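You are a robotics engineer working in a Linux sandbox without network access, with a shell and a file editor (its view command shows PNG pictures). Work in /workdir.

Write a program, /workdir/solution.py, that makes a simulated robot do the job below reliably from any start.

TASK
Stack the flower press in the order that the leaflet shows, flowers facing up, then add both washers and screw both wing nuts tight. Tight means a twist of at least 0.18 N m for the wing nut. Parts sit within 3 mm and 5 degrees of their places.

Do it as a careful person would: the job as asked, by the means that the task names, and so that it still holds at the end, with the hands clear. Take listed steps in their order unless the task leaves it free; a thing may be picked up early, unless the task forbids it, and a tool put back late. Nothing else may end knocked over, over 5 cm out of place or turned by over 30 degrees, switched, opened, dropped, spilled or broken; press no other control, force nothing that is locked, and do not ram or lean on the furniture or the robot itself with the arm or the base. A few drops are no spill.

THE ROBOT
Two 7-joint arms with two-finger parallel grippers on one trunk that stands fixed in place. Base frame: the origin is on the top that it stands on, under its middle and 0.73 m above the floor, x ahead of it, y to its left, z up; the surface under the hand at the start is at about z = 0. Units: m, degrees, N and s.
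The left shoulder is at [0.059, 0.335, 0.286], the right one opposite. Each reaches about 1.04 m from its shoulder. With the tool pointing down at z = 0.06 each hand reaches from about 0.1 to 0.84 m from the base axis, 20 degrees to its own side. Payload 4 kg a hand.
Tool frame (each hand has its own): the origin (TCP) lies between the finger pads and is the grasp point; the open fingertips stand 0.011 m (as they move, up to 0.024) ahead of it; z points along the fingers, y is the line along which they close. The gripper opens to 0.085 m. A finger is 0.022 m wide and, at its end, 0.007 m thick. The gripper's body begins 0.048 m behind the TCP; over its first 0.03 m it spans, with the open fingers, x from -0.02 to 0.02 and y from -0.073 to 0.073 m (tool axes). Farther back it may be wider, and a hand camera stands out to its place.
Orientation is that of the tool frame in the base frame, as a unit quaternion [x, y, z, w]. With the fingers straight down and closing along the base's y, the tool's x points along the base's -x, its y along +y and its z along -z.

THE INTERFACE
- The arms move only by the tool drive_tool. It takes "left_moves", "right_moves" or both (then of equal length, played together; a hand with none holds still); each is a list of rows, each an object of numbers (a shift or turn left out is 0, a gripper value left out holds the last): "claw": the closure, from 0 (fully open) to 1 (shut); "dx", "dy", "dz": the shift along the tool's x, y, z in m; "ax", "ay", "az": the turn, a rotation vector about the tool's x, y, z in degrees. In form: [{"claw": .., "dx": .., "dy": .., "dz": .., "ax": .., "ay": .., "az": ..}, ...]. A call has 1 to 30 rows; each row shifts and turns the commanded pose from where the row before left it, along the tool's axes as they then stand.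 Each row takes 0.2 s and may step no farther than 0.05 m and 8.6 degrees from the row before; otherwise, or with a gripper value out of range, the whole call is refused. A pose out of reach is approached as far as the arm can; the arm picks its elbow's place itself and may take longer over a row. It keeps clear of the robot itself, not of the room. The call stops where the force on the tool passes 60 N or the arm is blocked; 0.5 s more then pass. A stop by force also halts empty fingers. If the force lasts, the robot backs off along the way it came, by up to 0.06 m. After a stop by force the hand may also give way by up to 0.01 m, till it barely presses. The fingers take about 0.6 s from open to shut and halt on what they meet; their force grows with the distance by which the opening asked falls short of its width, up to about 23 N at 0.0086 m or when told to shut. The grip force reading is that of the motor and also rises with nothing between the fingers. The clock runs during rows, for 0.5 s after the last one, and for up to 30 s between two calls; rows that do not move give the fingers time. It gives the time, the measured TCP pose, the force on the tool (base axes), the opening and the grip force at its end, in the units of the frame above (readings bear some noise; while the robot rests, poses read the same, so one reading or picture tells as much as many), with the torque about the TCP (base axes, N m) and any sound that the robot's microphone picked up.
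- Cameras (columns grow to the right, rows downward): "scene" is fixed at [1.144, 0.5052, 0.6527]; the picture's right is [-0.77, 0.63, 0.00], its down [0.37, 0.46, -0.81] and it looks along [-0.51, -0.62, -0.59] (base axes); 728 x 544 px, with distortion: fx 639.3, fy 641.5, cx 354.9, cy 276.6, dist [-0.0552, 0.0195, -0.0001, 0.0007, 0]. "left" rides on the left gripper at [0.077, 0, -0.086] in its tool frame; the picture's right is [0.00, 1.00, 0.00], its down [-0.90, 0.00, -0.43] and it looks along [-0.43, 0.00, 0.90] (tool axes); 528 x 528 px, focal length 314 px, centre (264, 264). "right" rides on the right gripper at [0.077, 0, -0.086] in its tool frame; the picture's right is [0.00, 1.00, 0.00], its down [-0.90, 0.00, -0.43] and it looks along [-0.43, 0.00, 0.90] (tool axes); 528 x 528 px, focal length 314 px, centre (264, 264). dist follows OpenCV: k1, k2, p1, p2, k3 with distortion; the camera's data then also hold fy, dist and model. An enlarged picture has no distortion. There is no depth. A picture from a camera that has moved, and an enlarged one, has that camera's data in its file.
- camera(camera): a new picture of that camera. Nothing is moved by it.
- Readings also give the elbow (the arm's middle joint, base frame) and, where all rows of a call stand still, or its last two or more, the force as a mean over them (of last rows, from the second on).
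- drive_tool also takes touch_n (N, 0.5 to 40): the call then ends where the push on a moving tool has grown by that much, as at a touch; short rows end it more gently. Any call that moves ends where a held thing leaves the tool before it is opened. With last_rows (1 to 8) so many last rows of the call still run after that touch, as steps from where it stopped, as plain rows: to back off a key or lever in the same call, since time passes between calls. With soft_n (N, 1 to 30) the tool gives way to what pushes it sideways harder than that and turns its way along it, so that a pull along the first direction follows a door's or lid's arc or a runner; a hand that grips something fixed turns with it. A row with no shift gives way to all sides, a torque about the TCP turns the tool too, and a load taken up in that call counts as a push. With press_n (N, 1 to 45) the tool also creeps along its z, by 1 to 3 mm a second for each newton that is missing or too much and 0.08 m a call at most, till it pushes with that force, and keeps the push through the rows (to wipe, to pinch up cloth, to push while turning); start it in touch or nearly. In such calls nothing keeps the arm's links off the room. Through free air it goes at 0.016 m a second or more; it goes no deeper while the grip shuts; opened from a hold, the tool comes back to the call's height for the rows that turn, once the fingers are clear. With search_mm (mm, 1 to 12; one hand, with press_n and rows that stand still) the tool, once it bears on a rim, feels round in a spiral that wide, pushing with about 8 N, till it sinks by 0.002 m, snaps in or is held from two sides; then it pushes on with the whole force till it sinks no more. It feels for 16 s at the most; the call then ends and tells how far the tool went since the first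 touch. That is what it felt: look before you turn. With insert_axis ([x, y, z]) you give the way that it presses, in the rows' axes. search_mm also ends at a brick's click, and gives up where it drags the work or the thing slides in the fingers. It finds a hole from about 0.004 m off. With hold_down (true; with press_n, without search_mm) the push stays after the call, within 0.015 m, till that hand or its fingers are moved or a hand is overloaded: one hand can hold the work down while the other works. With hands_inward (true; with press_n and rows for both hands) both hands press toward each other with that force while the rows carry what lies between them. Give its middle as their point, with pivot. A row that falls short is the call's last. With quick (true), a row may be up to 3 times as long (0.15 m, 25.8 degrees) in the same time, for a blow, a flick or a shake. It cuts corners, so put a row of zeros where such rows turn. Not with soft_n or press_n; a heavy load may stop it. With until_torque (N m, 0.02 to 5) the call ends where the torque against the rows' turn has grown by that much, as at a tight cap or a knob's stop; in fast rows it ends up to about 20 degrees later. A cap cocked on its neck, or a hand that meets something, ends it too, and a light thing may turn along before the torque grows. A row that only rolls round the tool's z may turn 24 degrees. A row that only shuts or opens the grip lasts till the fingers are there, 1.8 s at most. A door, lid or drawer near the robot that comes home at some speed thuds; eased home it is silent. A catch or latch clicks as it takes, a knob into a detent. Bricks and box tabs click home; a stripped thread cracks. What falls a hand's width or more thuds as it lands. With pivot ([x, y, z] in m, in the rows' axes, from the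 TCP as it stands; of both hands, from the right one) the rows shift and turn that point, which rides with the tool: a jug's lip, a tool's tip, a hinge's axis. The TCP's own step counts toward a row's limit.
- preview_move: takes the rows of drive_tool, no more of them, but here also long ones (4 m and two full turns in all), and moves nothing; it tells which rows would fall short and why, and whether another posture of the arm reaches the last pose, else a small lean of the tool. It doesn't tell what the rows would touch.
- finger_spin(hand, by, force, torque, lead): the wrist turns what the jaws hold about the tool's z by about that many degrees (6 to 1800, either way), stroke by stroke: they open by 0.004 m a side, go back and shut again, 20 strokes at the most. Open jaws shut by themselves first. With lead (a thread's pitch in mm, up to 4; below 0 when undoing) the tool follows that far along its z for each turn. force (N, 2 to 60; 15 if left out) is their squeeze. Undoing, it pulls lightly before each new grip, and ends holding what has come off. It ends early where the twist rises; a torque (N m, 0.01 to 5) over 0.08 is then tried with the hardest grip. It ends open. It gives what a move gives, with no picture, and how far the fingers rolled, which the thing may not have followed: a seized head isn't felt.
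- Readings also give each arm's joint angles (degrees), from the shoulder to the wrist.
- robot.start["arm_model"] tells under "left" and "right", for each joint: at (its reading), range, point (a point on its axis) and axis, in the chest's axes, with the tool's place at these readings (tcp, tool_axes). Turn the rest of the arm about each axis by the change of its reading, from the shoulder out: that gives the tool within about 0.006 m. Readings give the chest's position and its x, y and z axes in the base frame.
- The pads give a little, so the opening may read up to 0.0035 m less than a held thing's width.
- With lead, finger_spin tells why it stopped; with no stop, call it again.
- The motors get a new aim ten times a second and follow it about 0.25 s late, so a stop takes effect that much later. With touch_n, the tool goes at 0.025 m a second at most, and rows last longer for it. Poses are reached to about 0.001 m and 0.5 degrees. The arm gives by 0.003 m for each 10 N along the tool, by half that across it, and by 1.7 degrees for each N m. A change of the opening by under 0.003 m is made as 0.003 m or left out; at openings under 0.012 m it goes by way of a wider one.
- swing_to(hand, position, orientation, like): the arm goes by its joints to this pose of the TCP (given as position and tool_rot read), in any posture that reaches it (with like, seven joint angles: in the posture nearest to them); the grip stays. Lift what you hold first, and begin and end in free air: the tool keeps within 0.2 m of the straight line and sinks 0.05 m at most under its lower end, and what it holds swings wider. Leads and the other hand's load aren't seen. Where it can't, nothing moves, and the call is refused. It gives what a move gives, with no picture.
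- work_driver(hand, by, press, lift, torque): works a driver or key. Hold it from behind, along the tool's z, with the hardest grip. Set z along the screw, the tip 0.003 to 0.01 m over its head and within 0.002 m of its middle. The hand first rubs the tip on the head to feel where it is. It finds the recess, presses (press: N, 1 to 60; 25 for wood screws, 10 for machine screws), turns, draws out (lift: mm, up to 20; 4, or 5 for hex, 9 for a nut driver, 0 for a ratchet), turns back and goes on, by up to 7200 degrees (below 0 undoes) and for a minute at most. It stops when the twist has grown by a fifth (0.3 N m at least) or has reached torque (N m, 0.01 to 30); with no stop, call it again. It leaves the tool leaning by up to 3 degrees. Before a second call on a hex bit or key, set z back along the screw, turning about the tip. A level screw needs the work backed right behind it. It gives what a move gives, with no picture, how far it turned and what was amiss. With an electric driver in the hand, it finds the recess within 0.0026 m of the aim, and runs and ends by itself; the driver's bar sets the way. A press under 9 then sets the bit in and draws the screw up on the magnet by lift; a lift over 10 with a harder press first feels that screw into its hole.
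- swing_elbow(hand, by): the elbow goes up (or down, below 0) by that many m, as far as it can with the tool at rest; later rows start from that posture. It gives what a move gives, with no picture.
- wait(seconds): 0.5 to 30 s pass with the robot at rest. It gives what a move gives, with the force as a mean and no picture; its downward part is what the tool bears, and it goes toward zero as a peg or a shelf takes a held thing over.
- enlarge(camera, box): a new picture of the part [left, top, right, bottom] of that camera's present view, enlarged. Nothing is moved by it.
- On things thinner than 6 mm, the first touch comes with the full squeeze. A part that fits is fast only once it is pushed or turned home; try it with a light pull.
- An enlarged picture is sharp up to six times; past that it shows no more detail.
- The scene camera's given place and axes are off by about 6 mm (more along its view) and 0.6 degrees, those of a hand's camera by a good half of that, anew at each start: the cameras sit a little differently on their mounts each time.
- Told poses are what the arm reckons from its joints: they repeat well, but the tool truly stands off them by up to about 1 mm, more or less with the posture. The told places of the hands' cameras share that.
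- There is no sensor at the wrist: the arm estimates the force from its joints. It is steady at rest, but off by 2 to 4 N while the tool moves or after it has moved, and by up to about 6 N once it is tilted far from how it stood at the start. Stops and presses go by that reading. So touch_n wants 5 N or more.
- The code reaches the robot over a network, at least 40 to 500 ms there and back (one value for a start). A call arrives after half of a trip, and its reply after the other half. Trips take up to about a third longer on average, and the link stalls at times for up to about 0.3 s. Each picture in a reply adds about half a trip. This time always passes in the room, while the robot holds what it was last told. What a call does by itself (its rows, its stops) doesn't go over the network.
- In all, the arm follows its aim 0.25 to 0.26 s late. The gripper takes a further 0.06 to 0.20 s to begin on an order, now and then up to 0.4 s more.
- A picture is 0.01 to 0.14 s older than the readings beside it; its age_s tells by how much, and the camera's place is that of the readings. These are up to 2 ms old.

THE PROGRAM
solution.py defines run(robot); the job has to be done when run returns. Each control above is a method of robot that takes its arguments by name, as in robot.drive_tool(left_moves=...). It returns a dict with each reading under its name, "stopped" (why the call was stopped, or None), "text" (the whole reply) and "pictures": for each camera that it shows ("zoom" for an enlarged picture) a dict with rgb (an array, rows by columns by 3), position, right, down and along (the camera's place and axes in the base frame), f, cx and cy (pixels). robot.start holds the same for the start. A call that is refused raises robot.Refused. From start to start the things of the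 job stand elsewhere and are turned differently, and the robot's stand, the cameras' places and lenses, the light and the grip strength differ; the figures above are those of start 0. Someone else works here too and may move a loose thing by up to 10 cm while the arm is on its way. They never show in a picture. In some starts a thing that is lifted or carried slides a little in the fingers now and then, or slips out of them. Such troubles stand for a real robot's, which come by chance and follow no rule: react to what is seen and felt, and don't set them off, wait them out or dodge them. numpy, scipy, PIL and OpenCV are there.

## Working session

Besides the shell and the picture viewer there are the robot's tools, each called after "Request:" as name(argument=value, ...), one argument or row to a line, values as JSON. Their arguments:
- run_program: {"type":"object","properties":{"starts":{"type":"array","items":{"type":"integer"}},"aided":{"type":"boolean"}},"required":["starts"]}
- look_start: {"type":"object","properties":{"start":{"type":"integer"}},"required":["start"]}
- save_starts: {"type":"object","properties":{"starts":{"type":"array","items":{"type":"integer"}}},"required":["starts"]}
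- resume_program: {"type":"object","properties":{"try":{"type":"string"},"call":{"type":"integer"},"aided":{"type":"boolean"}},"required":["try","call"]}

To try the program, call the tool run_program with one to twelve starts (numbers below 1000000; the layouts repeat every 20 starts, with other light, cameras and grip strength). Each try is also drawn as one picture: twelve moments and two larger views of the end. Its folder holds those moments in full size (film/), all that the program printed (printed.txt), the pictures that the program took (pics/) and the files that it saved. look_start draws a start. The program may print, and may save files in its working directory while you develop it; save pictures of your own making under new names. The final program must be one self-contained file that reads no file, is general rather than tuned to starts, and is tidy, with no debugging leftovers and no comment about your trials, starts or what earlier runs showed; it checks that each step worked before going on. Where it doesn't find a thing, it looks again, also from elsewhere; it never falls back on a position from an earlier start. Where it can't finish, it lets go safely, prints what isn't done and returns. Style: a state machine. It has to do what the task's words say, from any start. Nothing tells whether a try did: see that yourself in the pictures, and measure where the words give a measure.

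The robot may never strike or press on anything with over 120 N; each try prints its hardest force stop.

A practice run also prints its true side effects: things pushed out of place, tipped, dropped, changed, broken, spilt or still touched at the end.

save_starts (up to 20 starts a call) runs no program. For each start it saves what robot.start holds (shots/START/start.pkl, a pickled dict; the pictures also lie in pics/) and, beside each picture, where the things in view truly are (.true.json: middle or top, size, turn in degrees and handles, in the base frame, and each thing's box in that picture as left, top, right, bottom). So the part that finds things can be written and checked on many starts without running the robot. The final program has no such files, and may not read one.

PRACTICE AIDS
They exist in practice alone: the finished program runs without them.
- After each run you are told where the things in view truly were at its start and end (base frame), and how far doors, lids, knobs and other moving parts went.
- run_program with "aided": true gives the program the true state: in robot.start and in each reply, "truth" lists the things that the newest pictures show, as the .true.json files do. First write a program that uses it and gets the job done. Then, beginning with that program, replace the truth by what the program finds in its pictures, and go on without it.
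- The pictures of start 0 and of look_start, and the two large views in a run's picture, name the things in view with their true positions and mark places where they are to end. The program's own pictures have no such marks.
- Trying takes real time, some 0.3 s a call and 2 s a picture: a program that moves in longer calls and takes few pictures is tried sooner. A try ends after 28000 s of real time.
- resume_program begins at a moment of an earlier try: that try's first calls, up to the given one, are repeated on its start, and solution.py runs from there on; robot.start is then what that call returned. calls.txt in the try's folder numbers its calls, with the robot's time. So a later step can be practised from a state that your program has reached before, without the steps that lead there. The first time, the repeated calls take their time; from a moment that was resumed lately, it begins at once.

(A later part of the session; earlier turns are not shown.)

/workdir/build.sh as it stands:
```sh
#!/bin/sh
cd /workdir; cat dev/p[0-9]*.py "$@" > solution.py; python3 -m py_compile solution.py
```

Request:
resume_program(
  try="026_start2",
  call=466,
  aided=true,
)

```text
start 2: the program ran to its end; ended at 1171 s after 268 calls; force stops 0; side effects: none; picture: runs/027_start2/film.png
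truly, at the start (base frame, m): press base middle [0.417, -0.176, 0.041], turned -165.0 degrees; cardboard spacer middle [0.603, -0.37, 0.017], turned 88.0 degrees; fern blotter middle [0.517, 0.17, 0.016], turned 92.0 degrees; cardboard spacer middle [0.433, 0.17, 0.017], turned 89.0 degrees; poppy blotter middle [0.518, -0.37, 0.016], turned 88.0 degrees; cardboard spacer middle [0.433, -0.37, 0.017], turned 91.0 degrees; marigold blotter middle [0.348, 0.17, 0.016], turned 89.0 degrees; cardboard spacer middle [0.602, 0.17, 0.017], turned 88.0 degrees; lavender blotter middle [0.348, -0.37, 0.016], turned 92.0 degrees; cardboard spacer middle [0.603, -0.1, 0.017], turned 89.0 degrees; press lid middle [0.356, -0.349, 0.024], turned -96.0 degrees; washer middle [0.535, -0.235, 0.016], turned 90.0 degrees; washer middle [0.535, 0.035, 0.016], turned 90.0 degrees; wing nut middle [0.48, -0.254, 0.015], turned -24.0 degrees; wing nut middle [0.473, 0.0, 0.015], turned 45.0 degrees; blue project board middle [0.475, -0.1, 0.008], turned 90.0 degrees
truly, at the end (base frame, m): press base middle [0.415, -0.176, 0.041], turned -177.0 degrees; cardboard spacer middle [0.416, -0.177, 0.037], turned 3.0 degrees; fern blotter middle [0.416, -0.176, 0.027], turned 3.0 degrees; cardboard spacer middle [0.416, -0.177, 0.024], turned 3.0 degrees; poppy blotter middle [0.416, -0.177, 0.033], turned 3.0 degrees; cardboard spacer middle [0.416, -0.177, 0.049], turned -177.0 degrees; marigold blotter middle [0.416, -0.177, 0.04], turned 3.0 degrees; cardboard spacer middle [0.416, -0.176, 0.03], turned 3.0 degrees; lavender blotter middle [0.416, -0.177, 0.046], turned 3.0 degrees; cardboard spacer middle [0.416, -0.176, 0.043], turned -177.0 degrees; press lid middle [0.416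, -0.176, 0.057], turned 3.0 degrees; washer middle [0.349, -0.18, 0.064], turned 21.0 degrees; washer middle [0.481, -0.172, 0.064], turned 76.0 degrees; wing nut middle [0.481, -0.173, 0.074], turned -128.0 degrees; wing nut middle [0.349, -0.18, 0.074], turned -140.0 degrees; yellow t-shirt middle [0.269, -0.597, 0.033], its own corners (two of the hem, then the upper outer ends) [[0.222, -0.581, 0.001], [0.287, -0.585, 0.001], [0.354, -0.58, 0.001], [0.205, -0.636, 0.001]], the middle of its top edge [0.313, -0.594, 0.04], 18% lying open
    q r [13, 14, -14, 100, 4, 66, -28] swivel 4 [-1.  -1.1  0.3] [ 0.2  0.2 -0.1]
     press [ 0.417 -0.174  0.063] 5.46
     stock 
> revisit_press ('nut', 1) t 1124.0 n 711 cpu 35
     plan right [ 0.482 -0.168  0.122 80.     0.   ] 0.68
     q r [3, 35, -27, 100, 20, 50, 41] swivel 16 [-0.6 -0.3 -0.5] [-0.2 -0.2  0.3]
> screw_nut ('nut', 1) t 1132.0 n 712 cpu 35
     nut on bolt [-1.014  0.541 -0.216] 62.701 1.033
> hold_press ('nut', 1) t 1132.0 n 713 cpu 36
     plan right [  0.369  -0.152   0.131 135.    -40.   ] 0.244
     q r [45, 34, -24, 121, 58, 64, 24] swivel 14 [ 0.7 -0.1 -0.2] [ 0.1 -0.4  0.2]
     stop r p [ 368.8 -152.5   87.3] [134.7 -40.2] err [-0.7 -0.4  4.1] F [-2.6, -1.3, 1.3] w 0.0 stopped in row 1 (right hand): the force on the tool changed by as much as was asked; the  
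     touch r p [ 368.8 -152.5   87.3] [134.7 -40.2] err [0. 0. 0.] F [-2.6, -1.3, 1.3] w 0.0 stopped in row 1 (right hand): the force on the tool changed by as much as was asked; the  
     bear [-0.002 -0.037 -2.948] [-3.4, -1.7, 7.9] [  0.369  -0.152   0.087 134.641 -40.429]
     bear [-0.22  -0.198 -5.819] [-4.6, -2.1, 15.0] [  0.369  -0.152   0.087 134.516 -40.55 ]
     bear [-0.651 -0.47  -8.579] [-5.7, -2.5, 22.3] [  0.369  -0.152   0.087 134.605 -40.8  ]
     bear [-1.405 -0.802 -9.541] [-3.3, -2.5, 24.2] [  0.369  -0.152   0.087 134.496 -41.02 ]
     plan left [ 0.481 -0.167  0.122 80.     0.   ] 0.538
     q l [39, 60, -29, 49, 25, 77, -141] swivel 28 [ 0.6  0.8 -0.9] [ 0.2 -0.1  0.2]
> tighten_nut ('nut', 1) t 1147.3 n 721 cpu 37
     nut on bolt [ 0.164 -0.24  -1.399] 62.392 1.02
     plan left [ 0.481 -0.168  0.122 62.392  0.   ] 0.593
     q l [39, 60, -32, 49, 28, 77, -125] swivel 30 [-0.8  0.4 -0.6] [ 0.1 -0.1 -0. ]
     [ 480.8 -168.2   92.7] az 40 F [0.2, -1.4, -0.6] Tz -0.04 w 13.3 [([0.416, -0.174, 0.041], -174.0), ([0.482, -0.167, 0.073], -125.0)]  holder [ 368.8 -152.    86.8] [-2.8, -2.2, 24.4]
     [ 481.  -170.7   93.7] az 20 F [-2.4, -8.0, 0.3] Tz 1.41 w 16.3 [([0.415, -0.176, 0.041], -177.0), ([0.481, -0.171, 0.074], -128.0)]  holder [ 368.6 -151.5   86.9] [-2.9, -1.9, 24.9]
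> check_nut ('nut', 1) t 1157.0 n 728 cpu 38
     nut on bolt [-0.207 -5.187 -1.754] 53.622 1.001
     q l [-62, 19, -29, 75, 9, 89, -76] swivel 12 [-0.9  0.5  0.2] [ 0.1  0.1 -0.1]
     STEP DONE 15 job732.pkl
> finish  t 1165.5 n 732 cpu 39
     q r [-40, 16, 4, 76, -1, 88, 34] swivel -2 [1.1 0.5 0.7] [ 0.2  0.2 -0.2]
The press is stacked and both wing nuts are tight.
```

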